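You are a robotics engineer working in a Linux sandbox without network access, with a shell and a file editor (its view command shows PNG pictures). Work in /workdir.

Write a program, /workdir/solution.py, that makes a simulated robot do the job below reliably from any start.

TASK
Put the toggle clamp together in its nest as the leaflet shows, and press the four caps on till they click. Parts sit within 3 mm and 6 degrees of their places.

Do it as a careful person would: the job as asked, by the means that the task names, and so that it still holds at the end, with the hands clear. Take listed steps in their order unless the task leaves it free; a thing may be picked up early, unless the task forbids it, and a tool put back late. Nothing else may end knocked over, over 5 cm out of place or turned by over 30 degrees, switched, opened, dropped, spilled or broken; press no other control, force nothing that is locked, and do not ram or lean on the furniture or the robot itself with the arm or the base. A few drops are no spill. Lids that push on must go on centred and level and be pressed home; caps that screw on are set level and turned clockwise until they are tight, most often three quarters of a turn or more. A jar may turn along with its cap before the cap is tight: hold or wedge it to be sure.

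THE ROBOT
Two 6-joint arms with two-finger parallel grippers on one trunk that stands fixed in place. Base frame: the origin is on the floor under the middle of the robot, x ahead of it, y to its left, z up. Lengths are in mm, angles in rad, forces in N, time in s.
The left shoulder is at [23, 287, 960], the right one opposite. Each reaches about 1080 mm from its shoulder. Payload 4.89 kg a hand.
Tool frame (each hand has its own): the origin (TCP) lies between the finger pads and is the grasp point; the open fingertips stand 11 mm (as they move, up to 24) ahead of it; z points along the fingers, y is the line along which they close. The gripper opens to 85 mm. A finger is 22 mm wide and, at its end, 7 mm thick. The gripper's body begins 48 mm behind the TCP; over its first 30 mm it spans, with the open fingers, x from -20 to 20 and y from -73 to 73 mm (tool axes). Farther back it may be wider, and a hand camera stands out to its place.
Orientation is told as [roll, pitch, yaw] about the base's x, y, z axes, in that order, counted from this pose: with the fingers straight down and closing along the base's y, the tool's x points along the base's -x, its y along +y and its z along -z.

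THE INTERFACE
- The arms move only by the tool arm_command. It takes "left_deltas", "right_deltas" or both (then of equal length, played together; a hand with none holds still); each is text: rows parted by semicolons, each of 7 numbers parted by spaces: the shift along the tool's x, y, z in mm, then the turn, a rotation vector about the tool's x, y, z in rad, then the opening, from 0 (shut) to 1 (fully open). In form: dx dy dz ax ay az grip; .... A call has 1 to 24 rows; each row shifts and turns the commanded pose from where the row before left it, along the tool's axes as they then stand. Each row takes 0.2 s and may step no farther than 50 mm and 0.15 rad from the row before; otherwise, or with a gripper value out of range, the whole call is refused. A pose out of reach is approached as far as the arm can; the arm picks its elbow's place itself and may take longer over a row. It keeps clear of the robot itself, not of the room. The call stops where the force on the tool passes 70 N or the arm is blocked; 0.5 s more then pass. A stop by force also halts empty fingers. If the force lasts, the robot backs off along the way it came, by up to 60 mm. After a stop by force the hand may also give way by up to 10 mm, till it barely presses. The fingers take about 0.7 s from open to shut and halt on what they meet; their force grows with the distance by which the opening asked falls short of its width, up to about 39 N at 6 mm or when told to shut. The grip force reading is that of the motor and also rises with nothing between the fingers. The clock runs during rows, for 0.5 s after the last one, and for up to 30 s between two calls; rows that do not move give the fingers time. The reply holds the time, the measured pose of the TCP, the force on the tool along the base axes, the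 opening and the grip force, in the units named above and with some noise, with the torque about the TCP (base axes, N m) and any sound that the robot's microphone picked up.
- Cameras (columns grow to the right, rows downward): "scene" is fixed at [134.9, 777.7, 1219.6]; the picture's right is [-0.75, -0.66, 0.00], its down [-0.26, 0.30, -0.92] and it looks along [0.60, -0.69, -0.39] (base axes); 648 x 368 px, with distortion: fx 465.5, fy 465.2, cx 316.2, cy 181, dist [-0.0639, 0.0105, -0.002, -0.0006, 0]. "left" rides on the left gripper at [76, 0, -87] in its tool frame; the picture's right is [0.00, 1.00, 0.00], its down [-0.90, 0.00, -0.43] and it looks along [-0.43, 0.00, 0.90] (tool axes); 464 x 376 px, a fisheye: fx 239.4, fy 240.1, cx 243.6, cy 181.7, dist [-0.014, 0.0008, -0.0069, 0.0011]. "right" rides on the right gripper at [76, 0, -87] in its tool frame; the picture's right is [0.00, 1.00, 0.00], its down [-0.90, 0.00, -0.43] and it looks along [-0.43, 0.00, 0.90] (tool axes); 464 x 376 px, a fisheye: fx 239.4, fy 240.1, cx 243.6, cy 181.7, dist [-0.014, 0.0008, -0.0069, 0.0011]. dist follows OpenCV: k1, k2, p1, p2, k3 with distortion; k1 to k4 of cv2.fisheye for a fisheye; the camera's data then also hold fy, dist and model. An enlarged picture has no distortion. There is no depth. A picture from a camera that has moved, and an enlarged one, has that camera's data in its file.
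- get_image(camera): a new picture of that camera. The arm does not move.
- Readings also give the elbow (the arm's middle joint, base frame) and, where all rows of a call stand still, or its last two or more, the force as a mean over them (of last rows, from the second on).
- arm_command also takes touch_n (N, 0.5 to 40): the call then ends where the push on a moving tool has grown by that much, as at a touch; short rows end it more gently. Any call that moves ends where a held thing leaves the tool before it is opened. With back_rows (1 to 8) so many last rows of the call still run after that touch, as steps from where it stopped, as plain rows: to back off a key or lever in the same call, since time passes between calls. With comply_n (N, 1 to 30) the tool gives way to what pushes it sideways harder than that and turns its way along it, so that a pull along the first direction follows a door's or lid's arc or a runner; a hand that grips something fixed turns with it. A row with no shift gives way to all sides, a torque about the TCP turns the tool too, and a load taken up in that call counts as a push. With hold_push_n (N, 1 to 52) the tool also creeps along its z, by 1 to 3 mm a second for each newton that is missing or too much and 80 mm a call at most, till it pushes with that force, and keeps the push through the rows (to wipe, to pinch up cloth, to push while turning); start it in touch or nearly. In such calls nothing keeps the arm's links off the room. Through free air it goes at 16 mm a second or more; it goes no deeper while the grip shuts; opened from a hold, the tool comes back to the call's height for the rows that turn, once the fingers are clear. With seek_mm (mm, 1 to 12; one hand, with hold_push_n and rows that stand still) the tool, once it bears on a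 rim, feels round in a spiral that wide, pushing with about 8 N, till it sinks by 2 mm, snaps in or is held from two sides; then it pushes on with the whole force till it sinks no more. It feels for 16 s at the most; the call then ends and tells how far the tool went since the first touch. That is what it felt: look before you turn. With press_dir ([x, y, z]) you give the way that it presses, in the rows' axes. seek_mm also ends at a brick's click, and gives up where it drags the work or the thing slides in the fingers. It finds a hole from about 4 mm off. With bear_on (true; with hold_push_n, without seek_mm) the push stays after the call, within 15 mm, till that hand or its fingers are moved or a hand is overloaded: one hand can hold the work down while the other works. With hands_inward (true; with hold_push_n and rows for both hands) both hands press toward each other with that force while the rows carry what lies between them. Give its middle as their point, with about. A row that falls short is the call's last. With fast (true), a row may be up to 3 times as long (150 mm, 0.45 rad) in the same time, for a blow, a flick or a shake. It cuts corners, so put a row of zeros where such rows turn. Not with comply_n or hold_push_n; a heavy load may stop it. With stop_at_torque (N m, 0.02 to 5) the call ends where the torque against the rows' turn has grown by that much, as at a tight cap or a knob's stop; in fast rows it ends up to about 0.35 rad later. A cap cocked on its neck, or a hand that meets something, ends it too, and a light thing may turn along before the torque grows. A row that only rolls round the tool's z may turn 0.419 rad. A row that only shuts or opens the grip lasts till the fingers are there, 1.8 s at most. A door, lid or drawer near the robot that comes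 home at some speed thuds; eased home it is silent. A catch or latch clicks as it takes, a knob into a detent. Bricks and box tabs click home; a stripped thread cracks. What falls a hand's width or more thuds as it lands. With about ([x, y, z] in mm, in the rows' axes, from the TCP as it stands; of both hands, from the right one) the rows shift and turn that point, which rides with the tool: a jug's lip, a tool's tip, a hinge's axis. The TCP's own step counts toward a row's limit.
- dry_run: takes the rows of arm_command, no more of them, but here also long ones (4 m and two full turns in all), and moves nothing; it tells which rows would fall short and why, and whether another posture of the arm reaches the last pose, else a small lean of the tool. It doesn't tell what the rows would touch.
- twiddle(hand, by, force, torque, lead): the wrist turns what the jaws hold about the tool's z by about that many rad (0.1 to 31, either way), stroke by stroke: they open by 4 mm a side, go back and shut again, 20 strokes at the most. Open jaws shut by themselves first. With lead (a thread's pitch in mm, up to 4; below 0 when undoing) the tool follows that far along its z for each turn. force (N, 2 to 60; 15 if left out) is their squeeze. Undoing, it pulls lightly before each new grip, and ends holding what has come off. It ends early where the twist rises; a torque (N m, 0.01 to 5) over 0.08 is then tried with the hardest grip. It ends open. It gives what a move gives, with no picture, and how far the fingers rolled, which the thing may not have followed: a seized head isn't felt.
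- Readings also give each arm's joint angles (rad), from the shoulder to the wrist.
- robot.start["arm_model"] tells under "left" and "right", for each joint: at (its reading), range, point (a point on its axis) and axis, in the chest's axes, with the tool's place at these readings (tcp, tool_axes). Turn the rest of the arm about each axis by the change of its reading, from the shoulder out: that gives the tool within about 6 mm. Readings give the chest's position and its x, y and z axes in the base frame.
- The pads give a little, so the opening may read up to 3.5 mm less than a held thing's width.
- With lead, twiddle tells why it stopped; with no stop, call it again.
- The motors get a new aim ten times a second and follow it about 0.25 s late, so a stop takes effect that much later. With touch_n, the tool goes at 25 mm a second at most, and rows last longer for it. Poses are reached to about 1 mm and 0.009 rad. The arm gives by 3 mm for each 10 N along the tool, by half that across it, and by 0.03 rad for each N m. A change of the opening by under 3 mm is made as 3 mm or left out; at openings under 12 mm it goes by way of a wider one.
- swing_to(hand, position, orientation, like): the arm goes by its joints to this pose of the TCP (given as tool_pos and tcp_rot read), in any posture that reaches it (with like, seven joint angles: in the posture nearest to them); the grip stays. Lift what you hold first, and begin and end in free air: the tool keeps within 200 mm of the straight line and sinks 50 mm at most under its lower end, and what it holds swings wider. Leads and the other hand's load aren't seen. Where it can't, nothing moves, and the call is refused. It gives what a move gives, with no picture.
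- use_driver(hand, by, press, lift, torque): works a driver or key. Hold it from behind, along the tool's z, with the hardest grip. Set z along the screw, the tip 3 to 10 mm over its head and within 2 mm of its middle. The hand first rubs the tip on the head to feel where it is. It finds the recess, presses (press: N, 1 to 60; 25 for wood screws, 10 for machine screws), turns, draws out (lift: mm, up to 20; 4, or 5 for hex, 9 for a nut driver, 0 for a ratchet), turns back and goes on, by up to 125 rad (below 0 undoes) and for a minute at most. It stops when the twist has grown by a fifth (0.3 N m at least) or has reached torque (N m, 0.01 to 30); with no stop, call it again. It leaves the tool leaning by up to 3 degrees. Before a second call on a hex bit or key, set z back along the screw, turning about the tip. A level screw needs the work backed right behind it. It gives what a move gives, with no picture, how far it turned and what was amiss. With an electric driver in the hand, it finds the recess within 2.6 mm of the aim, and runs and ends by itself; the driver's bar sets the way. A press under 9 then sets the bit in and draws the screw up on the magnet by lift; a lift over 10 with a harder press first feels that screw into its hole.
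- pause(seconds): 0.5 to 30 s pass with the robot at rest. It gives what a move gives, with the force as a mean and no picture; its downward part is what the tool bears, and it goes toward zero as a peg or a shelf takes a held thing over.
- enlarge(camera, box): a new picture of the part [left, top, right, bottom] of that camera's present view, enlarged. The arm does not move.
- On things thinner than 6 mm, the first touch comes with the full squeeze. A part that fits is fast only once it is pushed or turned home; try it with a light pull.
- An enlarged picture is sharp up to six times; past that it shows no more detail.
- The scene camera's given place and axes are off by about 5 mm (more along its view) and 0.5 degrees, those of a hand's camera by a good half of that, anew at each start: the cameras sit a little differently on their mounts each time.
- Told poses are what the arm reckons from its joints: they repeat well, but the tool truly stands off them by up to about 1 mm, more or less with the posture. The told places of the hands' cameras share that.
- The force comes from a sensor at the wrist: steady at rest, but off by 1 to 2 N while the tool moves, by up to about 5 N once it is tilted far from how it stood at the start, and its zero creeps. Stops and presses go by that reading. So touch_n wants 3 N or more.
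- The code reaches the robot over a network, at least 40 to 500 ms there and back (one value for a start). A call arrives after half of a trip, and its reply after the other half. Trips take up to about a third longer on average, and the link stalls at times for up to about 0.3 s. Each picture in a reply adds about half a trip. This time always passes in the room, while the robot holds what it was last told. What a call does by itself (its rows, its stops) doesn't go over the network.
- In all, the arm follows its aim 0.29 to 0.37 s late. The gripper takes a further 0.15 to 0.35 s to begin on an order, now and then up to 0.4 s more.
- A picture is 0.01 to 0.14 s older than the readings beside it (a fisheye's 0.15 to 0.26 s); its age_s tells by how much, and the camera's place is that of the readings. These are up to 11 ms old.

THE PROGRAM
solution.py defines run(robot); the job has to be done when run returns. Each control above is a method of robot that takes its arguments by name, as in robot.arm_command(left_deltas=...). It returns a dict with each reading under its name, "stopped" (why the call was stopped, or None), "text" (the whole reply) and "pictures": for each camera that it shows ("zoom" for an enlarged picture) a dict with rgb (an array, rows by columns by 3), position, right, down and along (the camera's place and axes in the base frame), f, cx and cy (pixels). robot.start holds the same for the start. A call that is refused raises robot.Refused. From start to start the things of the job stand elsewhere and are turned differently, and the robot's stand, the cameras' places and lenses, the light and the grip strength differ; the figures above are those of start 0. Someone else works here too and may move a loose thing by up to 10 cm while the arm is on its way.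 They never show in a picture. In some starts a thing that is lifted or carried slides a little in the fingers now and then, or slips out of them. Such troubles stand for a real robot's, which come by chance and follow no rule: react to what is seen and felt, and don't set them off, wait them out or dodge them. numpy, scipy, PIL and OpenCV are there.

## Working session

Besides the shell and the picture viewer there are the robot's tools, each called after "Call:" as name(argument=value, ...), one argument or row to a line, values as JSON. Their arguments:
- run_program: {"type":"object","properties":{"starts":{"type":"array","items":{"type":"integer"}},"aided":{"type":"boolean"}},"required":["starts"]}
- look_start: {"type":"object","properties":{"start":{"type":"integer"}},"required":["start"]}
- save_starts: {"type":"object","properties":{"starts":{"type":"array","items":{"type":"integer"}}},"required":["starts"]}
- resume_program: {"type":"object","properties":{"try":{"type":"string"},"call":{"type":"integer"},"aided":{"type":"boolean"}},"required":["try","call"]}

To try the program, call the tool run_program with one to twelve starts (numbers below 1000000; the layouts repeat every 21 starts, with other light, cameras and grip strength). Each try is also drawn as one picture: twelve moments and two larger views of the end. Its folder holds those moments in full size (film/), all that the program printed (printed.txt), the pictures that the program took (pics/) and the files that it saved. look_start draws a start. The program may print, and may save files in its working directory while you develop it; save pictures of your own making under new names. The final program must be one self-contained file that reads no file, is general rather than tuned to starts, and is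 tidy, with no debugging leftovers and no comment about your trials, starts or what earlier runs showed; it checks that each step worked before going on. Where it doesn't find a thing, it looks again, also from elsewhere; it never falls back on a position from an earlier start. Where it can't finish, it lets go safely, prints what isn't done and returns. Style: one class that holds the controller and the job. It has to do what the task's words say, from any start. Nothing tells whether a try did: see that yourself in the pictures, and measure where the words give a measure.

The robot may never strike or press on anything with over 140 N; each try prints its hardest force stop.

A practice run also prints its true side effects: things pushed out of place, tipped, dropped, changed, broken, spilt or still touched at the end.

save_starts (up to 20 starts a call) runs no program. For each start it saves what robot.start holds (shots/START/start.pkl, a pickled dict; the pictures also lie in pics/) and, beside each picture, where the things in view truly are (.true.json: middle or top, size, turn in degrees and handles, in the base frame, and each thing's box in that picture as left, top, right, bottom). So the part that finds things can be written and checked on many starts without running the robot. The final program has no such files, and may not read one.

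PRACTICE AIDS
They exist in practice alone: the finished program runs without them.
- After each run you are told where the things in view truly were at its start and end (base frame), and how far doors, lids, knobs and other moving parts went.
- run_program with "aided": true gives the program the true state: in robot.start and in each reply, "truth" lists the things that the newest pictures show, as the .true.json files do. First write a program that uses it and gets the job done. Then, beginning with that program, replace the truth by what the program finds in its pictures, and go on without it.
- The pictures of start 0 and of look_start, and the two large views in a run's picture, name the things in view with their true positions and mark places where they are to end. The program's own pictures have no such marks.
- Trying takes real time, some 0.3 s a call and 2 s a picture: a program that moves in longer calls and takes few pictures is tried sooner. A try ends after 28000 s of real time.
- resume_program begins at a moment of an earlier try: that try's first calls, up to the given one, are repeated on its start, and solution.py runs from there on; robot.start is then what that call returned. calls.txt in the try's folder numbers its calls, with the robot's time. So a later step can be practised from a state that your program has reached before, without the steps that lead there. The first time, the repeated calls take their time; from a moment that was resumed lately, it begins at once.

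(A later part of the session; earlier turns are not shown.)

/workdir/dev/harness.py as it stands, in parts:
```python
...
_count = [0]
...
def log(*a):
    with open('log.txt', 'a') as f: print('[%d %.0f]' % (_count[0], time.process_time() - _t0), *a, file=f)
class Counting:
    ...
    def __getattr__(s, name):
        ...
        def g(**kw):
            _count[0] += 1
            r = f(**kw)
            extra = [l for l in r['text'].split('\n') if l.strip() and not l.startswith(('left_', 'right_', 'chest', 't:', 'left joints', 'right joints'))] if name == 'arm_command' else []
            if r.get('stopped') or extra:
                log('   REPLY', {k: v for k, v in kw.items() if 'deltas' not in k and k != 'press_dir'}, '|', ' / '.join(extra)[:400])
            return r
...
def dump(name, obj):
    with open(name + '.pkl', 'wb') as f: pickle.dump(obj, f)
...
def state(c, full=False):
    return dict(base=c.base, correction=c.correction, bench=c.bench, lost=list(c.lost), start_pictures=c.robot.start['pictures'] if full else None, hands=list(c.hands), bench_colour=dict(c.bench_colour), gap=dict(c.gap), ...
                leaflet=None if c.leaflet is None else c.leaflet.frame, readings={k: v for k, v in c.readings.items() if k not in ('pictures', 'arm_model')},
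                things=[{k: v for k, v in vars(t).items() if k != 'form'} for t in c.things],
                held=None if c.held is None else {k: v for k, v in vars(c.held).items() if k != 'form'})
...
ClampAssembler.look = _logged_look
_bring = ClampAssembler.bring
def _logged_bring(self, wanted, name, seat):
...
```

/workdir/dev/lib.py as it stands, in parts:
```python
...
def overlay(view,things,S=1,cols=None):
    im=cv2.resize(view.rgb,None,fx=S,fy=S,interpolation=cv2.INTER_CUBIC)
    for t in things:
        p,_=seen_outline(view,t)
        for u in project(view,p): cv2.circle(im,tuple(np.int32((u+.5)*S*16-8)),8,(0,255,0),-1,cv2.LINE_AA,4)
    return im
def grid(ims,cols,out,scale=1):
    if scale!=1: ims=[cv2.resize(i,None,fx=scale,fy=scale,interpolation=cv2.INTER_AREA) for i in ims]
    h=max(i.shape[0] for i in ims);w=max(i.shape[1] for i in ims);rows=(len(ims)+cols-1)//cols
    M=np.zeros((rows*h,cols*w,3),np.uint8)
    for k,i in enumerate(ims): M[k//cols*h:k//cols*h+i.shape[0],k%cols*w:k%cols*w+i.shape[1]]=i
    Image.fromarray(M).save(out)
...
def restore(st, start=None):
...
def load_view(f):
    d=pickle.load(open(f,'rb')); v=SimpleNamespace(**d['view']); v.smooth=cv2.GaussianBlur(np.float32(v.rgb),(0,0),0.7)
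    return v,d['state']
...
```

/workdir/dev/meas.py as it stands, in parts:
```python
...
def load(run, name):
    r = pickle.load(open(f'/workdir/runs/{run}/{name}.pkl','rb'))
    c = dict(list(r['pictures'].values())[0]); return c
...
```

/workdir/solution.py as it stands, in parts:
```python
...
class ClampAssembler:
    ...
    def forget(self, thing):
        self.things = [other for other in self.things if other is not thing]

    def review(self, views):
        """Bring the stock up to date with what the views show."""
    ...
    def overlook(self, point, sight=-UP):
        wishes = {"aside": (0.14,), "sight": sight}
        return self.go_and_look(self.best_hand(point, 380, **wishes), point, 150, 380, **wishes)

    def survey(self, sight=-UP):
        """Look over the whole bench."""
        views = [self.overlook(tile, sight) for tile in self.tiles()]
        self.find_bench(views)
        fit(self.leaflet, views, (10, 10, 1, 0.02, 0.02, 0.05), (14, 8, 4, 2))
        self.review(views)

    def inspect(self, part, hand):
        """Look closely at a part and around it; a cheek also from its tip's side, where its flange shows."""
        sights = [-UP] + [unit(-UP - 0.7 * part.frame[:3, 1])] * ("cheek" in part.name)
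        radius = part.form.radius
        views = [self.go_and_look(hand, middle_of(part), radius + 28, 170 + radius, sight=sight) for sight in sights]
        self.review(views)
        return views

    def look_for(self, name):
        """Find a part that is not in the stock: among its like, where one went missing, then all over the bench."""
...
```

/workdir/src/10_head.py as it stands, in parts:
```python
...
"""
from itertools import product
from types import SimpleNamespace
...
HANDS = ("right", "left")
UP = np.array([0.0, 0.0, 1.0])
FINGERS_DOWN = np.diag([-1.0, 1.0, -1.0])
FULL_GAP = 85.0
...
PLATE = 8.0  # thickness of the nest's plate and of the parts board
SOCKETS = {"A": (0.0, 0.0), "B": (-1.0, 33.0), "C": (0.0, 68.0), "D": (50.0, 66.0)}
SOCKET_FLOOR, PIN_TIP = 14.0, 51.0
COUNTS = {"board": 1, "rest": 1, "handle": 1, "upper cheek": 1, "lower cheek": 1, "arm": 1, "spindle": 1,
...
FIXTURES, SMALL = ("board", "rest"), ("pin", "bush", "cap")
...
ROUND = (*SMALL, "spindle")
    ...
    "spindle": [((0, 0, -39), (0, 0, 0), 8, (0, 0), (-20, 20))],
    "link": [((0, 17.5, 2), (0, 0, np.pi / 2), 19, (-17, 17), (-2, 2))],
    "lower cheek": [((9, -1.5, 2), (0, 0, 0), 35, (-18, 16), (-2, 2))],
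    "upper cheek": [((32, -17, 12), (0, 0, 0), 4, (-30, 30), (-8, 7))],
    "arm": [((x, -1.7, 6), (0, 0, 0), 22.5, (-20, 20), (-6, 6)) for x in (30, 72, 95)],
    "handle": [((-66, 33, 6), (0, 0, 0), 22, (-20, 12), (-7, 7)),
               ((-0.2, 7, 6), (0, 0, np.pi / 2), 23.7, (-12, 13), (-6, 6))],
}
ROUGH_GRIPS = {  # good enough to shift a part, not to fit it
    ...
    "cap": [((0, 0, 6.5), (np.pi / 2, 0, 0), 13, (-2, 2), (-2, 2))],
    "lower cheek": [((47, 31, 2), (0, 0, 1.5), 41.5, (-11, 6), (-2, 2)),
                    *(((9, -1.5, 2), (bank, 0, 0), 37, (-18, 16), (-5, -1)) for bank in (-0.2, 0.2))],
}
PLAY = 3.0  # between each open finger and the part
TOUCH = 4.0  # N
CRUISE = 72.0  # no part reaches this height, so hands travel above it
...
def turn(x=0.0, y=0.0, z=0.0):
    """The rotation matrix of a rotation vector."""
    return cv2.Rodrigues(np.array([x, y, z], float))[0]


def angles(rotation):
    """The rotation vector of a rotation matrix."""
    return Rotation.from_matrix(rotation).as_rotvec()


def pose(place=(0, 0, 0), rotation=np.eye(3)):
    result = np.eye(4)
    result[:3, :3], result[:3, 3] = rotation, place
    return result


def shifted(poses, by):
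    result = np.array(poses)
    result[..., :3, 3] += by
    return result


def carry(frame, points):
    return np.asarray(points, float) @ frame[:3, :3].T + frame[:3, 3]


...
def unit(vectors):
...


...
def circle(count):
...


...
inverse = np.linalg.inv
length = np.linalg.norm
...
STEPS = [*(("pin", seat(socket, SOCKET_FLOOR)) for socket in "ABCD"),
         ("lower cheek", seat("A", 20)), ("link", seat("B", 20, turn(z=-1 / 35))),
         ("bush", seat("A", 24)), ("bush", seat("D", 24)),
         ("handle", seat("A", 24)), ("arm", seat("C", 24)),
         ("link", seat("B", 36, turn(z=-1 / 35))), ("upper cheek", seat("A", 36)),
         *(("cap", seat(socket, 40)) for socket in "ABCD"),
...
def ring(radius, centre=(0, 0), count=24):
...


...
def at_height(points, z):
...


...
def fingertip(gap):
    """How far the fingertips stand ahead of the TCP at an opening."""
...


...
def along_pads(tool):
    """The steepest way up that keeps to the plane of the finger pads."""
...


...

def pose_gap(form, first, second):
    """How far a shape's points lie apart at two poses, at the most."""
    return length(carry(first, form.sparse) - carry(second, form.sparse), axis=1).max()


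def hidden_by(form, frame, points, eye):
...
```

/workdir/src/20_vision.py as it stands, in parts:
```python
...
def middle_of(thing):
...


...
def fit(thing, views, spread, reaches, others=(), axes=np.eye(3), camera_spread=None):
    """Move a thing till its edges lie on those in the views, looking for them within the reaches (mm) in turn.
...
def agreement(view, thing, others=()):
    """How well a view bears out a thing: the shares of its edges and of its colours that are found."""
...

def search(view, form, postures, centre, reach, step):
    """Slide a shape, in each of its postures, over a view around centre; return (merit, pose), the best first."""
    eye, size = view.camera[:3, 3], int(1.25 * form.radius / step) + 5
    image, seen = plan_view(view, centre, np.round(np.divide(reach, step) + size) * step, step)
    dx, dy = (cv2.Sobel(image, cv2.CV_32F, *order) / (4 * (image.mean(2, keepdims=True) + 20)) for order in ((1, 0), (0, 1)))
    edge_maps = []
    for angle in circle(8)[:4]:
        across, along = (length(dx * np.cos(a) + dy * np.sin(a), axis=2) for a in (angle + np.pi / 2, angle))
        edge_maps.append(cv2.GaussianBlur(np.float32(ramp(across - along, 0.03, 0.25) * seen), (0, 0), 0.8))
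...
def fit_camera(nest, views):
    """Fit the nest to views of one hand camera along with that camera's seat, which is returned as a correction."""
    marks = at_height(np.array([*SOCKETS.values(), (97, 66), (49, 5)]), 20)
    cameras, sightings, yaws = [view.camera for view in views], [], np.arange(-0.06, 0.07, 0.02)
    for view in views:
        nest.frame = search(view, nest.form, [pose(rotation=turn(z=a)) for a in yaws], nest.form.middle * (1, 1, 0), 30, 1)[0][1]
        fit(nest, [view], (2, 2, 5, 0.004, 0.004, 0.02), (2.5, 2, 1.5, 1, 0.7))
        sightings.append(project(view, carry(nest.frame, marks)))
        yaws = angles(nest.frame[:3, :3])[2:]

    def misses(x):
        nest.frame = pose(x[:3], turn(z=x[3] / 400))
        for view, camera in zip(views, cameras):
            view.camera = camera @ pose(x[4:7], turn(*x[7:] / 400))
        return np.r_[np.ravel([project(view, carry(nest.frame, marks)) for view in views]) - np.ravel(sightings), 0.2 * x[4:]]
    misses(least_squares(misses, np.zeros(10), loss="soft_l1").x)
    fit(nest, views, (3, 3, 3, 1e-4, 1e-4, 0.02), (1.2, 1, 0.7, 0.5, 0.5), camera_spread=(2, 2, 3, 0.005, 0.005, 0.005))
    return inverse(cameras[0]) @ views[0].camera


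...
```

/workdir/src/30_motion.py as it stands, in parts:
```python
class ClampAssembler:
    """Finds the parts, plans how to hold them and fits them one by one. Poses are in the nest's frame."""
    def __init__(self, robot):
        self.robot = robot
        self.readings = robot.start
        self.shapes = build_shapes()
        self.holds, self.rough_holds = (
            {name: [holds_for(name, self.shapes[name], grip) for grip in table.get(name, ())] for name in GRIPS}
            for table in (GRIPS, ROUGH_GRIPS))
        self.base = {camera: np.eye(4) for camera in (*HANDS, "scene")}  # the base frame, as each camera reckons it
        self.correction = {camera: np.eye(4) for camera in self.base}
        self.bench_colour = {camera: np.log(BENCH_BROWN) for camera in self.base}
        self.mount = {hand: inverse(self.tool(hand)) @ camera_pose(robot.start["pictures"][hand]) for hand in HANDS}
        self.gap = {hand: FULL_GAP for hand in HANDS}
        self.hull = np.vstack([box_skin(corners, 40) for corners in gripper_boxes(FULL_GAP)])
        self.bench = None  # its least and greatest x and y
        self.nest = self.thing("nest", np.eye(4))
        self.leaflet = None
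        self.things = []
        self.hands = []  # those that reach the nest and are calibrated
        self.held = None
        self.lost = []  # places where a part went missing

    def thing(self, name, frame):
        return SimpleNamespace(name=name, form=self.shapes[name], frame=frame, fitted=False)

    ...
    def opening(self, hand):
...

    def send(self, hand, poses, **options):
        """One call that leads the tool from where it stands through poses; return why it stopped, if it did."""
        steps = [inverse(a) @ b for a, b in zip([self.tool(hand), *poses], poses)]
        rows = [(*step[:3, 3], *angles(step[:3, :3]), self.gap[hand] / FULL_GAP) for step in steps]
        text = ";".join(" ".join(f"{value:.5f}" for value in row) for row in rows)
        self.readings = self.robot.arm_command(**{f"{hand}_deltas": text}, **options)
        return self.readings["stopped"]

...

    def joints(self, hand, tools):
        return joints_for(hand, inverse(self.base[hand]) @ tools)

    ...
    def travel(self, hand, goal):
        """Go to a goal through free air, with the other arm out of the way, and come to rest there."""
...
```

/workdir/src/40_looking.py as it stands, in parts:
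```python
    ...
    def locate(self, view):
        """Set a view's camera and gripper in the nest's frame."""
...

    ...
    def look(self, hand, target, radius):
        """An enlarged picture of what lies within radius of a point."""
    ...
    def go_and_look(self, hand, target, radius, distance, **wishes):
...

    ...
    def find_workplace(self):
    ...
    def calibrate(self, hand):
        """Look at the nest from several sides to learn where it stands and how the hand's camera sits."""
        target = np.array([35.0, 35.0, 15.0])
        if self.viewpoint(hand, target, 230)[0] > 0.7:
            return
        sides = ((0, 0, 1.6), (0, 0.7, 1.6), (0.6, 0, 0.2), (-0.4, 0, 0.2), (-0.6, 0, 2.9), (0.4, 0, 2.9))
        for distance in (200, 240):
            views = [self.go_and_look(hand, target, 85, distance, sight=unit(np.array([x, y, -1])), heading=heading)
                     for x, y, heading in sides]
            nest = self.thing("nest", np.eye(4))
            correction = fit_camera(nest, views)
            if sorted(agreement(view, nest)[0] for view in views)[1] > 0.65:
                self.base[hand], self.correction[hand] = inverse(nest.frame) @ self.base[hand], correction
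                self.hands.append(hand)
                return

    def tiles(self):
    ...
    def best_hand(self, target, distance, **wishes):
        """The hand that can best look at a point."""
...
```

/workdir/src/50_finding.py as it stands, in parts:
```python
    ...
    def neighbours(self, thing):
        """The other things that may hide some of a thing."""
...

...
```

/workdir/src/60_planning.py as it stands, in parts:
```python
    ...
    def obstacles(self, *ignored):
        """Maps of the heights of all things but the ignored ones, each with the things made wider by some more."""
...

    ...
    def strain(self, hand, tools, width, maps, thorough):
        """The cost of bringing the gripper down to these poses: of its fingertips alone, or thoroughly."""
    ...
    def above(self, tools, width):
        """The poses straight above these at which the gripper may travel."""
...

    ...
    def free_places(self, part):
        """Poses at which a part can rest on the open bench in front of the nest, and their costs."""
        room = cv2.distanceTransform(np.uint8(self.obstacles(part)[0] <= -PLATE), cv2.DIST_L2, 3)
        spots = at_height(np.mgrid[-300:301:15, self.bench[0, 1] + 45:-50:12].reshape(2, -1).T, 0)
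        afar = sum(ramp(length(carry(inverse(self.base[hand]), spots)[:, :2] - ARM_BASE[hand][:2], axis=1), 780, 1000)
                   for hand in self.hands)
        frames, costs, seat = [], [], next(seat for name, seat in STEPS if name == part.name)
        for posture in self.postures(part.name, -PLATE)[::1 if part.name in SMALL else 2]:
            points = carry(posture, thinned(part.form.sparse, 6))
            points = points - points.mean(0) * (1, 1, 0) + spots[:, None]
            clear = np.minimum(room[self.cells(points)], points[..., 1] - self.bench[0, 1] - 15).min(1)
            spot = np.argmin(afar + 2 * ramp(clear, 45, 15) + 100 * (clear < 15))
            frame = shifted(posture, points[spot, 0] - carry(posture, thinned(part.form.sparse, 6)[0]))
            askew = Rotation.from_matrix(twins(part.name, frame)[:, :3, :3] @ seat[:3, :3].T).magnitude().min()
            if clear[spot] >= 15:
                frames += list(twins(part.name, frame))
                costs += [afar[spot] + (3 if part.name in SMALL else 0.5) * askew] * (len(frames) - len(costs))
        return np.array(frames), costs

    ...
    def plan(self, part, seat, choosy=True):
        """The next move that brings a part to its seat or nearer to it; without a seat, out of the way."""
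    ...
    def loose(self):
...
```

View /tmp/m.png

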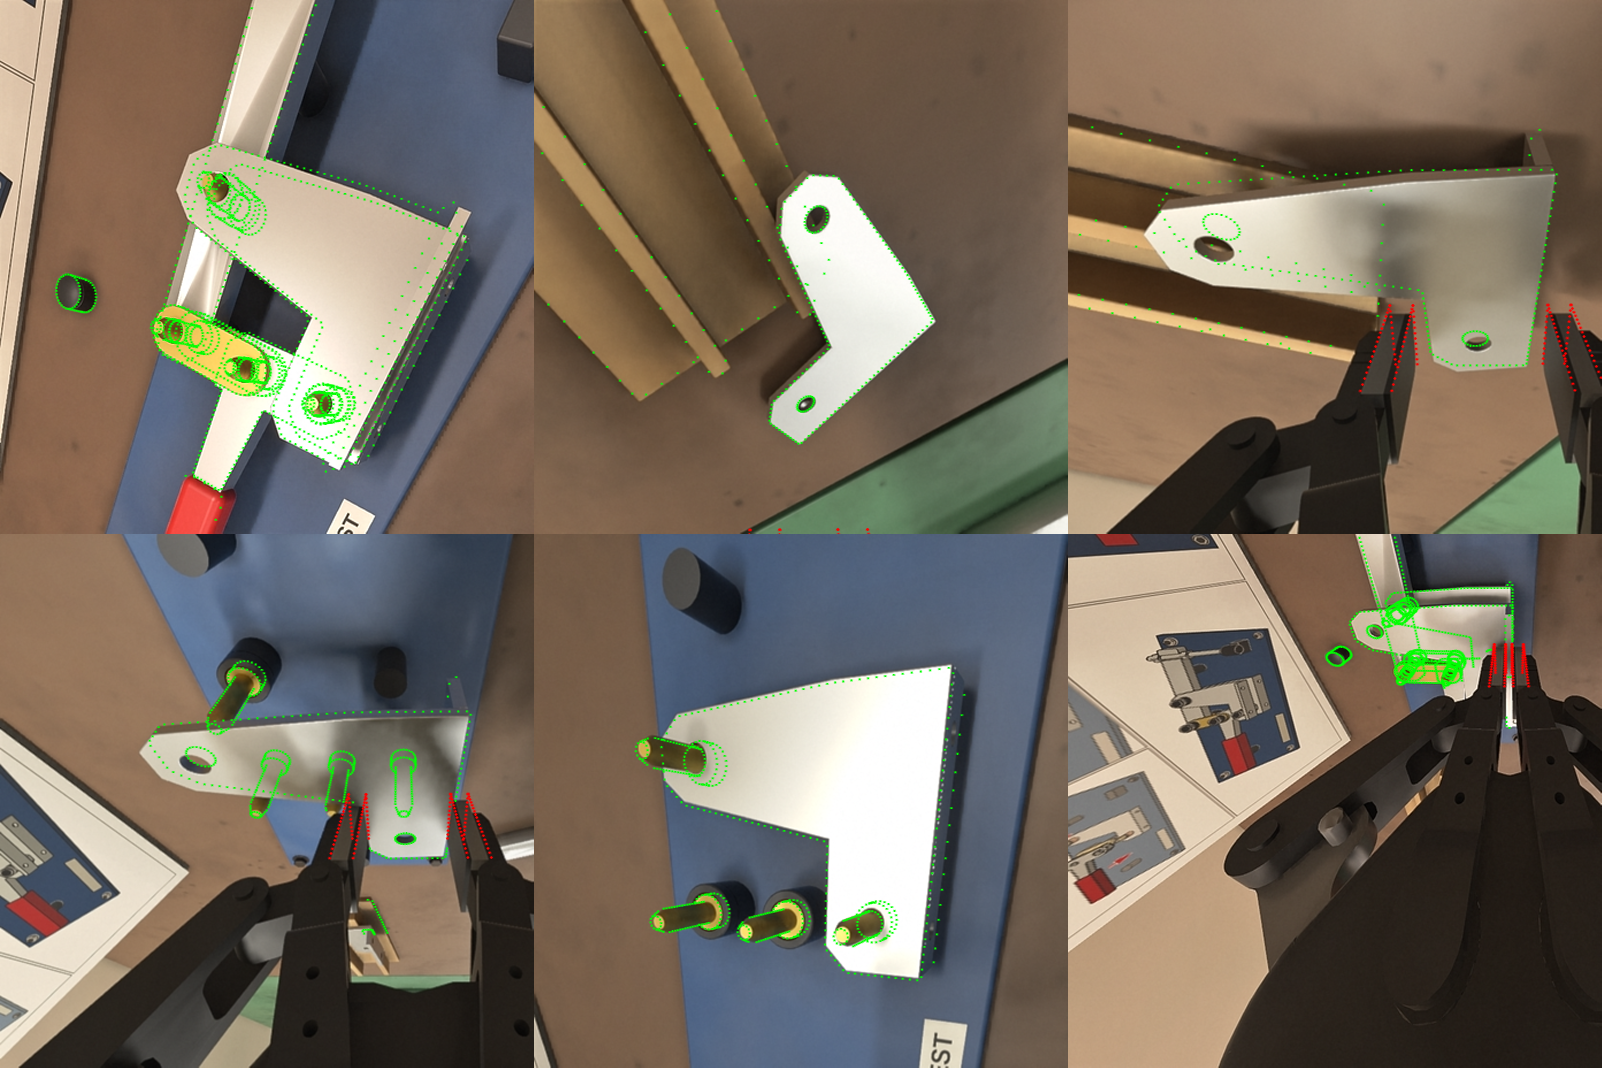

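```bash
cd /workdir && export OMP_NUM_THREADS=1 OPENBLAS_NUM_THREADS=1; cat > /tmp/t.py <<'E'
exec(open('/workdir/dev/lib.py').read())
vs=[load_view(f'/workdir/runs/009_start18/v{n:04d}.pkl') for n in (151,153,156)]
c=restore(vs[2][1]); vs=[v for v,_ in vs]
p=[t for t in c.things if t.name=='lower cheek'][0]; f0=p.frame
for v in vs: print(unit(v.camera[:3,3]-middle_of(p))@p.frame[:3,:3], length(v.camera[:3,3]-middle_of(p)), agreement(v,p,c.neighbours(p)))
print(f0)
for reaches in ((2,1.4,1,.7,.5),(6,4,3,2,1.4,1,.7,.5),(10,8,6,4,3,2,1.4,1,.7,.5)):
    p.frame=f0; t=time.time()
    fit(p,vs,(4,4,6,.12,.12,.1),reaches,c.neighbours(p))
    print(reaches,time.time()-t,[round(agreement(v,p,c.neighbours(p))[0],2) for v in vs],carry(p.frame,[(0,0,0),(50,66,0),(67,-19,0)]).ravel())
grid([overlay(v,[p],1.3) for v in vs],3,'/tmp/m.png')
E
python /tmp/t.py
```

```text
[-0.02  0.11  0.99] 241.2325545952031 (np.float32(0.8497016), np.float32(0.93004584))
[-0.01  0.61  0.79] 239.3522953047954 (np.float32(0.64445686), np.float32(0.8574812))
[ 0.7  -0.22  0.68] 138.37258379431503 (np.float32(0.3805573), np.float32(0.6782262))
[[   0.31    0.94   -0.1  -508.62]
 [  -0.95    0.31   -0.05   41.4 ]
 [  -0.01    0.11    0.99    8.75]
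 [   0.      0.      0.      1.  ]]
(2, 1.4, 1, 0.7, 0.5) 0.045441389083862305 [np.float32(0.96), np.float32(0.75), np.float32(0.62)] [-509.13   41.45   10.23 -431.13   15.     18.79 -505.12  -27.85    4.53]
(6, 4, 3, 2, 1.4, 1, 0.7, 0.5) 0.07855510711669922 [np.float32(0.99), np.float32(0.99), np.float32(0.98)] [-509.3    41.76   10.13 -431.8    15.39   22.52 -505.21  -27.64    5.99]
(10, 8, 6, 4, 3, 2, 1.4, 1, 0.7, 0.5) 0.11654973030090332 [np.float32(0.99), np.float32(0.99), np.float32(0.98)] [-509.3    41.76   10.13 -431.8    15.38   22.52 -505.22  -27.64    5.99]
```

View /tmp/m.png

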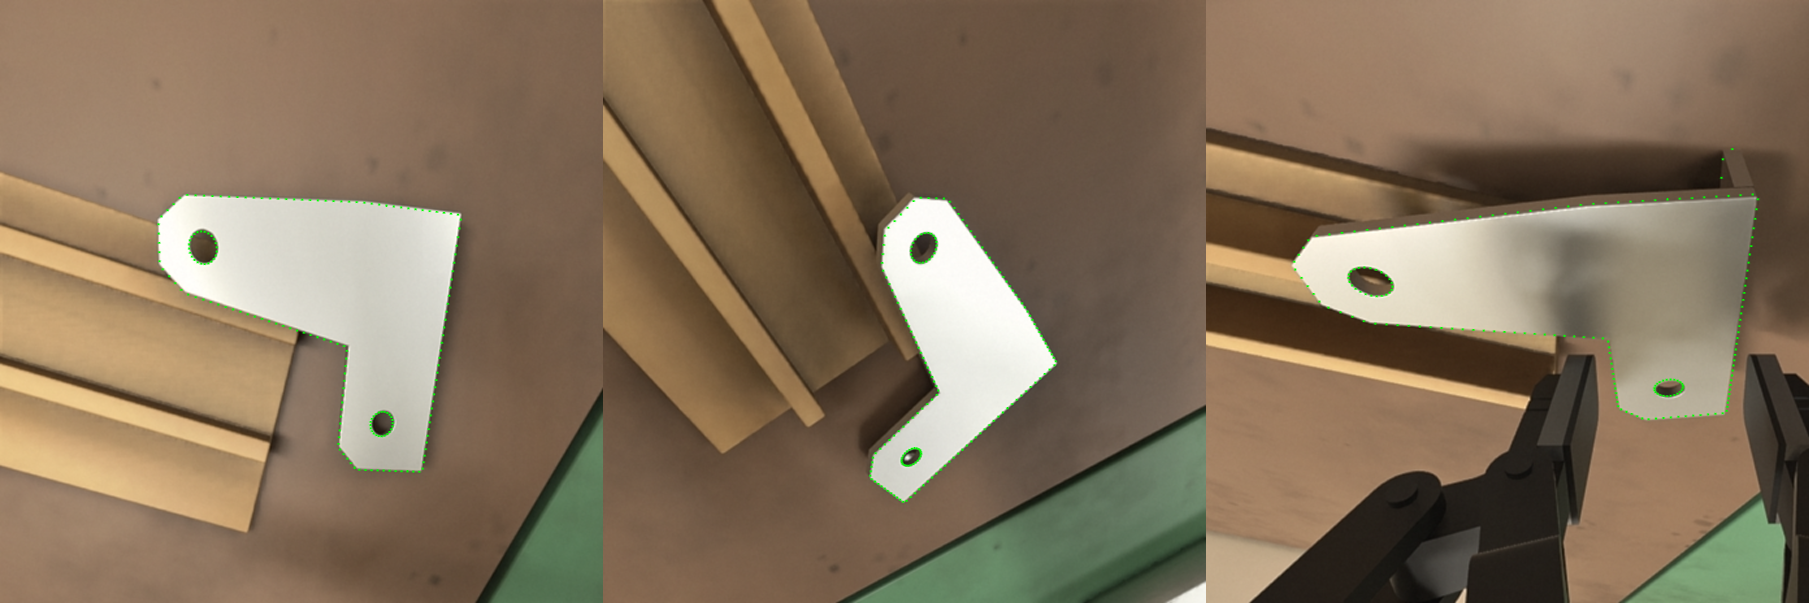

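```bash
cd /workdir && cp -r src /tmp/src_bak1 && python - <<'E'
import re
def sub(path, old, new, count=1):
    s=open(path).read(); assert old in s, (path, old); open(path,'w').write(s.replace(old,new,count))
H='src/10_head.py'
sub(H,'SOCKET_FLOOR, PIN_TIP = 14.0, 51.0','SOCKET_FLOOR, PIN_TIP = 13.0, 50.0')
sub(H,'"link": [((0, 17.5, 2), (0, 0, np.pi / 2), 19, (-17, 17), (-2, 2))],','"link": [((0, 17.5, 4), (0, 0, np.pi / 2), 19, (-17, 17), (-4, 2))],')
sub(H,'for x in (30, 72, 95)],','for x in (40, 60)],')
sub(H,'''    "handle": [((-66, 33, 6), (0, 0, 0), 22, (-20, 12), (-7, 7)),
               ((-0.2, 7, 6), (0, 0, np.pi / 2), 23.7, (-12, 13), (-6, 6))],
''','''    "handle": [((-0.2, 7, 6), (0, 0, np.pi / 2), 23.7, (-12, 13), (-6, 6))],
''')
sub(H,'''    "lower cheek": [((47, 31, 2)''','''    "arm": [((x, -1.7, 6), (0, 0, 0), 22.5, (-20, 20), (-6, 6)) for x in (22, 80, 100)],
    "handle": [((-66, 33, 6), (0, 0, 0), 22, (-20, 12), (-7, 7))],
    "lower cheek": [((47, 31, 2)''')
sub(H,'''def pose_gap(form, first, second):
    """How far a shape's points lie apart at two poses, at the most."""
    return length(carry(first, form.sparse) - carry(second, form.sparse), axis=1).max()
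''','''def pose_gap(form, first, second):
    """How far a shape's points lie apart at two poses, at the most. A round shape's spin does not count."""
    points = form.sparse * UP if all(solid.flanks for solid in form.solids) else form.sparse
    return length(carry(first, points) - carry(second, points), axis=1).max()
''')
V='src/20_vision.py'
sub(V,'''def search(view, form''','''def match(thing, views, near, far, others=(), axes=np.eye(3)):
    """Fit a thing that is most likely within the spread near of its pose, else within far.

    Return the share of its edges that the views then bear out.
    """
    start, centre = thing.frame, middle_of(thing)
    jolts = np.random.default_rng(0).normal(size=(24, 6)) * far * 0.7
    best = (-1.0, start)
    for spread, widest, jolt in [(near, 2, np.zeros(6)), *((far, widest, np.zeros(6)) for widest in (3, 6, 10)),
                                 *((far, 4, jolt) for jolt in jolts)]:
        thing.frame = pose(centre + axes @ jolt[:3], turn(*axes @ jolt[3:])) @ pose(-centre) @ start
        fit(thing, views, spread, np.geomspace(widest, 0.45, 4 + widest // 2), others, axes)
        edges, colours = np.mean([agreement(view, thing, others) for view in views], 0)
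        if edges > best[0] + 0.04 and (colours > 0.2 or spread is near):
            best = (edges, thing.frame)
        if best[0] > 0.86:
            break
    share, thing.frame = best
    return share


def search(view, form''')
M='src/30_motion.py'
sub(M,'''        self.gap = {hand: FULL_GAP for hand in HANDS}
''','''        self.aim = {hand: self.tool(hand) for hand in HANDS}  # the commanded poses, in the base frame
        self.gap = {hand: FULL_GAP for hand in HANDS}
''')
sub(M,'''        self.hands = []  # those that reach the nest and are calibrated
''','''        self.hands = {}  # those that reach the nest, with the views by which each was calibrated
''')
sub(M,'''        self.lost = []  # places where a part went missing
''','''        self.lost = []  # places where a part went missing
        self.clicks = 0
''')
s=open(M).read()
a=s.index('    def send('); b=s.index('    def joints(')
s=s[:a]+'''    def command(self, hand, steps, **options):
        """One call that shifts and turns the commanded pose by steps; return why it stopped, if it did."""
        rows = [(*step[:3, 3], *angles(step[:3, :3]), self.gap[hand] / FULL_GAP) for step in steps]
        text = ";".join(" ".join(f"{value:.5f}" for value in row) for row in rows)
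        self.readings = self.robot.arm_command(**{f"{hand}_deltas": text}, **options)
        self.clicks += sum(line.count("snap") for line in self.readings["text"].splitlines() if line.startswith("heard"))
        aim = reduce(np.matmul, steps, self.aim[hand])
        error = inverse(self.base[hand] @ aim) @ self.tool(hand)
        trust = 1 if self.readings["stopped"] or "hold_push_n" in options or length(error[:3, 3]) > 3 else 0.2
        self.aim[hand] = aim @ pose(trust * error[:3, 3], turn(*trust * angles(error[:3, :3])))
        return self.readings["stopped"]

    def send(self, hand, poses, **options):
        """Lead the tool through poses; return why it stopped, if it did."""
        return self.command(hand, inverse([self.base[hand] @ self.aim[hand], *poses[:-1]]) @ np.array(poses), **options)

    def stand(self, hand, rows=1, **options):
        return self.command(hand, [np.eye(4)] * rows, **options)

    def slide(self, hand, goal, step=40.0, **options):
        """Move in a straight line; return why it stopped, if it did."""
        start = self.tool(hand)
        shift, spin = goal[:3, 3] - start[:3, 3], angles(goal[:3, :3] @ start[:3, :3].T)
        count = int(max(min(length(shift) / step, 22), length(spin) / 0.13)) + 1
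        shares = np.arange(1, count + 1) / count
        return self.send(hand, [pose(start[:3, 3] + s * shift, turn(*s * spin) @ start[:3, :3]) for s in shares], **options)

    def press(self, hand, force, rows, **options):
        """Push straight down with a force."""
        down = self.tool(hand)[:3, :3].T @ -UP
        return self.stand(hand, rows, hold_push_n=force, press_dir=down.tolist(), **options)

    def set_gap(self, hand, gap):
        self.gap[hand] = gap
        self.stand(hand)

'''+s[b:]
open(M,'w').write(s)
sub(H,'from itertools import product','from functools import reduce\nfrom itertools import product')
L='src/40_looking.py'
sub(L,'''                self.hands.append(hand)
                return
''','''                self.hands[hand] = views
                return

    def feel_bench(self, hand):
        """Touch the bench, whose height pictures tell less well, and set the hand's camera by it."""
        self.gap[hand] = gap = 20.0
        spots = at_height(np.mgrid[-150:151:30, -170:-59:22].reshape(2, -1).T, fingertip(gap) - PLATE)
        tools = np.array([pose(spot, turn(z=yaw) @ FINGERS_DOWN) for spot in spots for yaw in circle(4)])
        costs = self.strain(hand, shifted(tools, 3 * UP), gap, self.obstacles(), True) + length(tools[:, :2, 3], axis=1) / 1000
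        for tool in tools[np.argsort(costs)[:min(np.isfinite(costs).sum(), 15):5]]:
            self.travel(hand, self.above(tool, gap))
            if not self.slide(hand, shifted(tool, 5 * UP), 5, touch_n=TOUCH):
                self.slide(hand, shifted(tool, -4 * UP), 0.5, touch_n=3)
            rise = (self.tool(hand) - tool)[2, 3]
            self.withdraw(hand, gap)
            if abs(rise) < 2:
                views, nest = self.hands[hand], self.thing("nest", np.eye(4))
                self.base[hand] = shifted(self.base[hand], -rise * UP)
                for view in views:
                    self.locate(view)
                fit(nest, views, (3, 3, 1e-3, 1e-4, 1e-4, 0.02), (1.5, 1, 0.7, 0.5, 0.5), camera_spread=CAMERA_SPREAD)
                self.correction[hand] = inverse(self.base[hand] @ views[0].told) @ views[0].camera
                self.base[hand] = inverse(nest.frame) @ self.base[hand]
                break
        self.gap[hand] = FULL_GAP
''')
sub(V,'camera_spread=(2, 2, 3, 0.005, 0.005, 0.005))','camera_spread=CAMERA_SPREAD)')
sub(H,'PLAY = 3.0','CAMERA_SPREAD = (2, 2, 3, 0.005, 0.005, 0.005)  # how far a hand camera may sit from its told place\nPLAY = 3.0')
P='src/60_planning.py'
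sub(P,'''                   for hand in self.hands)
''','''                   for hand in self.hands) + length(spots - (40, -100, 0), axis=1) / 700
''')
E
cat > src/70_job.py <<'E'

    # ------------------------------------------------------------ handling

    def gripping(self, hand):
        """Whether the fingers still stand as far apart as the held part is wide."""
        return max(0.4, self.held.width - 4.5) < self.opening(hand) < self.held.width + 4

    def kept(self, hand):
        """Whether the hand still has its part; if not, note where to look for it."""
        if self.held is not None and not self.gripping(hand):
            self.lost.append(self.tool(hand)[:3, 3] * (1, 1, 0))
            self.held = None
        return self.held is not None

    def release(self, hand):
        width, self.held = self.held.width, None
        self.set_gap(hand, width + 2 * PLAY)
        self.withdraw(hand, width)

    def withdraw(self, hand, width):
        """Rise from among the parts, at first along the fingers' faces."""
        tool = self.tool(hand)
        top = self.above(tool, width) if self.held is None else self.above_with_load(tool)
        start = shifted(tool, 12 * along_pads(tool))
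        top[:2, 3] = start[:2, 3]
        self.send(hand, [*np.linspace(tool, start, 4)[1:], *np.linspace(start, top, int(length(top - start) / 15) + 2)[1:]])

    def above_with_load(self, tool):
        lowest = carry(tool @ self.held.in_hand, self.held.form.sparse)[:, 2].min()
        return max(self.above(tool, self.held.width), shifted(tool, (CRUISE - lowest) * UP), key=lambda frame: frame[2, 3])

    def pinpoint(self, part, hand, views):
        """Look at a part from just over its grasp; return whether it still lies as the views showed it."""
        view, before = self.look(hand, middle_of(part), min(part.form.radius + 10, 70)), part.frame
        tilt = 0.1 if part.name == "lower cheek" else 0.002 if part.name in SMALL else 0.015
        match(part, [*views, view], (2, 2, 1, tilt, tilt, 0.05), (3, 3, 4, 0.1, 0.1, 0.05), self.neighbours(part))
        edges, colours = agreement(view, part, self.neighbours(part))
        return edges > 0.5 and colours > 0.2 and pose_gap(part.form, before, part.frame) < 5

    def reach_for(self, move, views):
        """Bring the open fingers around a part; return whether they got there."""
        hand, part = move.hand, move.part
        grasp = part.frame @ move.hold
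        near = shifted(grasp, 10 * along_pads(grasp))
        self.gap[hand] = move.width + 2 * PLAY
        self.travel(hand, shifted(self.above(grasp, move.width), (near - grasp)[:3, 3] * (1, 1, 0)))
        if self.slide(hand, near, 5, touch_n=TOUCH) or not self.pinpoint(part, hand, views):
            return False
        grasp = part.frame @ move.hold
        self.slide(hand, shifted(grasp, 6 * along_pads(grasp)), 2)
        if part.name == "link":  # so thin that the fingertips have to stand on what it lies on
            self.slide(hand, shifted(grasp, -4.5 * UP), 0.6, touch_n=3)
        elif self.slide(hand, grasp, 1, touch_n=TOUCH):
            self.slide(hand, shifted(self.tool(hand), 0.5 * UP))
        return (self.tool(hand) - grasp)[2, 3] < (0.8 if part.name == "link" else 2)

    def pick(self, move, views):
        """Take a part and lift it; return whether the hand has it."""
        hand, part = move.hand, move.part
        part.frame = move.source
        if not self.reach_for(move, views):
            self.withdraw(hand, move.width)
            return False
        self.set_gap(hand, 0)
        part.in_hand, part.width = inverse(self.tool(hand)) @ part.frame, move.width
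        part.in_hand[1] = inverse(move.hold)[1]
        part.in_hand[:3, :3] = Rotation.from_matrix(part.in_hand[:3, :3]).as_matrix()
        self.held = part
        if not self.gripping(hand):
            self.release(hand)
            return False
        self.forget(part)
        self.withdraw(hand, move.width)
        return self.kept(hand)

    def check_hold(self, hand):
        """See how the part sits in the fingers, in which it may have slid; return whether that is clear."""
        part, tool = self.held, self.tool(hand)
        part.frame = tool @ part.in_hand
        view = self.look(hand, middle_of(part), min(part.form.radius + 30, 80))
        tilt = 0.005 if part.name in ROUND else 0.02
        share = match(part, [view], (0.8, 0.6, 1.2, tilt, tilt, 0.015), (4, 0.6, 6, 0.02, 0.2, 0.015), axes=tool[:3, :3])
        if share > 0.6:
            part.in_hand = inverse(tool) @ part.frame
        return share > 0.6

    def hover(self, hand, goal, height):
        """Carry the held part to a height over a goal; return whether the hand still has it."""
        tool = goal @ inverse(self.held.in_hand)
        self.travel(hand, self.above_with_load(tool))
        if self.kept(hand):
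            self.slide(hand, shifted(tool, height * UP), 5, touch_n=TOUCH)
        return self.kept(hand)

    def set_down(self, hand, goal):
        """Lower the held part till it rests at a goal, and let go of it."""
        part = self.held
        if self.hover(hand, goal, 10):
            self.slide(hand, shifted(goal @ inverse(part.in_hand), -UP), 1, touch_n=TOUCH)
        if self.kept(hand):
            part.frame = self.tool(hand) @ part.in_hand
            self.things.append(part)
            self.release(hand)
        else:
            self.withdraw(hand, part.width)

    def insert(self, hand, goal, entry):
        """Lower the held part from the height entry into its seat, feeling for it; return whether it went in."""
        part = self.held
        tool = goal @ inverse(part.in_hand)

        def short():
            return self.kept(hand) and (self.tool(hand) - tool)[2, 3] > 3.5
        self.slide(hand, shifted(tool, (entry + 3) * UP), 2, touch_n=TOUCH)
        self.slide(hand, shifted(tool, -UP), 1.2, touch_n=5)
        if short():
            self.press(hand, 10, 4, seek_mm=3)
        if short() or not self.kept(hand):
            return False
        if part.name not in ROUND:  # a small stir frees a hole that hangs on the taper of its pin
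            here = self.tool(hand)
            self.send(hand, [shifted(here, spot) for spot in at_height(ring(1.2, count=10), 0)] + [here] * 2)
        return True

    def press_cap(self, hand):
        """Press the held cap on; return whether it clicked."""
        before = self.clicks
        for force in (32, 45):
            if self.clicks == before:
                self.press(hand, force, 12)
        self.slide(hand, shifted(self.tool(hand), 0.3 * UP))
        return self.clicks > before

    def deliver(self, move):
        """Fit the held part into its seat, or else put it back; return whether it is fitted."""
        hand, part, goal = move.hand, self.held, shifted(move.goal, move.fall * UP)
        entry = max({"pin": 20, "spindle": 40}.get(part.name, PIN_TIP) - goal[2, 3], 0)
        for _ in range(2):
            if not self.hover(hand, goal, entry + 8) or not self.check_hold(hand):
                break
            if pose_gap(part.form, part.in_hand, inverse(move.hold)) > 4 and np.isinf(
                    self.strain(hand, (goal @ inverse(part.in_hand))[None], move.width, self.obstacles(), True)[0]):
                break
            if self.insert(hand, goal, entry):
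                part.clicked = part.name == "cap" and self.press_cap(hand)
                self.release(hand)
                part.frame = move.goal
                self.things.append(part)
                return self.confirm(part, hand)
            if not self.kept(hand):
                break
            self.withdraw(hand, move.width)
        self.withdraw(hand, move.width)
        if self.kept(hand):
            self.set_down(hand, move.source)
        return False

    def confirm(self, part, hand):
        """Look whether a part lies in its seat, and if it does not, where else."""
        seat, views = part.frame, []
        for sight in ((0, 0.6, -1), (0.6, 0, -1), (-0.6, 0, -1)):
            part.frame = seat
            views.append(self.go_and_look(hand, middle_of(part), max(part.form.radius + 15, 50), 200, sight=unit(np.array(sight))))
            share = match(part, views, (0.7, 0.7, 1.5, 0.01, 0.01, 0.015), (2, 2, 8, 0.12, 0.12, 0.03), self.neighbours(part))
            if share > 0.75 - 0.1 * (len(views) - 1) and pose_gap(part.form, seat, part.frame) < 2.5:
                part.frame, part.fitted = seat, True
                return True
        if share < 0.6:
            self.forget(part)
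            self.lost.append(middle_of(part))
        return False

    # ------------------------------------------------------------ the job

    def in_the_way(self):
        """The loose parts, other than pins, that lie where the clamp is to be."""
        return [thing for thing in self.loose() if thing.name != "pin" and
                (np.abs(carry(thing.frame, thing.form.sparse)[:, :2] - (5, 30)) < (150, 65)).all(1).any()]

    def next_move(self, name, seat, choosy):
        """The part to handle next for a step, and how, if there is a way."""
        while self.lost:
            self.review([self.overlook(self.lost.pop())])
        if not any(thing.name == name for thing in self.loose()):
            self.look_for(name)
        wanted = sorted((thing for thing in self.loose() if thing.name == name), key=lambda thing: length(middle_of(thing)))
        strays = [thing for thing in self.in_the_way() if thing is not wanted[0]]
        for part, goal in [*((stray, None) for stray in strays), *((part, seat) for part in wanted)]:
            move = self.plan(part, goal, choosy)
            if move is not None:
                return move.part, move
        return wanted[0], None

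    def fit_part(self, name, seat):
        """Do one step of the leaflet. Every part is looked at closely before it is taken."""
        inspected, detours = None, 0
        for _ in range(30):
            part, move = self.next_move(name, seat, detours == 0)
            hand = self.best_hand(middle_of(part), 200) if move is None else move.hand
            if inspected is None or inspected.hand != hand or length(inspected.point - middle_of(part)) > 15:
                inspected = SimpleNamespace(hand=hand, point=middle_of(part), views=self.inspect(part, hand))
                continue
            if move is None:
                break
            views, inspected = inspected.views, None
            if not self.pick(move, views):
                continue
            if not move.final:
                self.set_down(hand, shifted(move.goal, move.fall * UP))
                detours += part.name == name
            elif self.deliver(move):
                return
        raise RuntimeError(f"the {name} could not be fitted")

    def prepare(self):
        self.find_workplace()
        for hand in HANDS:
            self.calibrate(hand)
        if not self.hands:
            raise RuntimeError("no hand has a clear view of the nest")
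        self.survey()
        for hand in self.hands:
            self.feel_bench(hand)

    def assemble(self):
        for name, seat in STEPS[sum(thing.fitted for thing in self.things):]:
            self.fit_part(name, seat)
E
python - <<'E'
s=open('/workdir/dev/harness.py').read()
s=s[:s.index('_bring = ClampAssembler.bring')]
s=s.replace("hands=list(c.hands)","hands={h: None for h in c.hands}, aim=dict(c.aim), clicks=c.clicks")
s=s.replace("'left joints', 'right joints'))]","'left joints', 'right joints'))]")
s+='''def wrap(name, before=None, after=None):
    inner = getattr(ClampAssembler, name)
    def outer(self, *a, **k):
        memo = before(self, *a, **k) if before else None
        r = inner(self, *a, **k)
        if after: after(self, memo, r, *a, **k)
        return r
    setattr(ClampAssembler, name, outer)
def diff(a, b, axes, form):
    return (axes.T @ (carry(b, form.middle) - carry(a, form.middle))).round(1), np.degrees(axes.T @ angles(b[:3, :3] @ a[:3, :3].T)).round(1)
_last = {}
_match = match
def match(thing, *a, **k):
    r = _match(thing, *a, **k); _last.update(share=round(float(r), 2), frame=thing.frame); return r
wrap('fit_part', lambda c, name, seat: (dump('s%04d' % _count[0], state(c, True)), log('STEP', name, seat[:3, 3])))
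wrap('feel_bench', lambda c, h: inverse(c.base[h])[2, 3], lambda c, m, r, h: log('felt', h, '%.2f -> %.2f' % (m, inverse(c.base[h])[2, 3])))
wrap('pick', lambda c, move, v: log('MOVE', move.part.name, move.hand, 'final' * move.final, 'cost %.1f' % move.cost, 'fall', move.fall, 'from', middle_of(move.part).round(), 'tilts',
     [round(np.degrees(np.arccos(-(f @ move.hold)[2, 2]))) for f in (move.source, move.goal)]), lambda c, m, r, move, v: log('picked' if r else 'PICK FAILED', c.opening(move.hand)))
wrap('pinpoint', lambda c, p, h, v: p.frame, lambda c, m, r, p, h, v: log('pinpoint' if r else 'PINPOINT FAILED', *diff(m, p.frame, np.eye(3), p.form), _last['share'], 'z %.1f' % p.frame[2, 3]))
wrap('reach_for', None, lambda c, m, r, move, v: log('reached' if r else 'REACH FAILED', (c.tool(move.hand) - move.part.frame @ move.hold)[:3, 3].round(1)))
wrap('check_hold', lambda c, h: c.held.in_hand, lambda c, m, r, h: log('in hand' if r else 'HOLD UNCLEAR', *diff(m, c.held.in_hand, np.eye(3), c.held.form), _last['share']))
wrap('insert', lambda c, h, g, e: g @ inverse(c.held.in_hand), lambda c, m, r, h, g, e: log('inserted' if r else 'INSERT FAILED', (c.tool(h) - m)[:3, 3].round(1), c.readings[f'{h}_wrist_force']))
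wrap('press_cap', lambda c, h: c.tool(h), lambda c, m, r, h: log('clicked' if r else 'NO CLICK', (c.tool(h) - m)[:3, 3].round(1)))
wrap('confirm', lambda c, p, h: p.frame, lambda c, m, r, p, h: log('seated' if r else 'NOT SEATED', p.name, *diff(m, _last['frame'], np.eye(3), p.form), _last['share']))
wrap('set_down', lambda c, h, g: c.held, lambda c, m, r, h, g: log('set down', m.name, middle_of(m).round(), 'off', (m.frame - g)[:3, 3].round(1)))
wrap('look_for', lambda c, n: log('LOOK FOR', n))
wrap('kept', lambda c, h: c.held, lambda c, m, r, h: (m is not None and not r) and log('LOST', m.name, c.tool(h)[:3, 3].round(), c.opening(h)))
def stock(c): return [(t.name, *middle_of(t).round().astype(int).tolist()) for t in c.things]
def _changes(c, m, r, v):
    new = stock(c); near = lambda a, l: any(a[0] == b[0] and length(np.subtract(a[1:], b[1:])) < 5 for b in l)
    gone, came = [a for a in m if not near(a, new)], [a for a in new if not near(a, m)]
    if m and (gone or came): log('STOCK -', gone, '+', came)
wrap('review', lambda c, v: stock(c), _changes)
def revive(robot, path, count):
    st = pickle.load(open(path, 'rb'))
    r = Counting(robot); r.start = dict(st['readings'], pictures=st['start_pictures'])
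    c = ClampAssembler(r); _count[0] = count
    for k in ('base', 'correction', 'bench', 'hands', 'bench_colour', 'gap', 'mount', 'lost', 'aim', 'clicks'): setattr(c, k, st[k])
    c.leaflet = c.thing('leaflet', st['leaflet'])
    c.things = [SimpleNamespace(form=c.shapes[t['name']], **t) for t in st['things']]
    return c
'''
open('/workdir/dev/harness.py','w').write(s)
E
cat > dev/full.py <<'E'
def run(robot):
    c = ClampAssembler(Counting(robot))
    try:
        c.prepare()
        log('stock', stock(c))
        c.assemble()
        print('DONE', _count[0], 'calls')
    except Exception:
        log(traceback.format_exc()); print(traceback.format_exc()[-200:])
    dump('final', state(c, True))
E
dev/build.sh full; python -m pyflakes solution.py 2>/dev/null | head
```

```text
1674 solution.py
```

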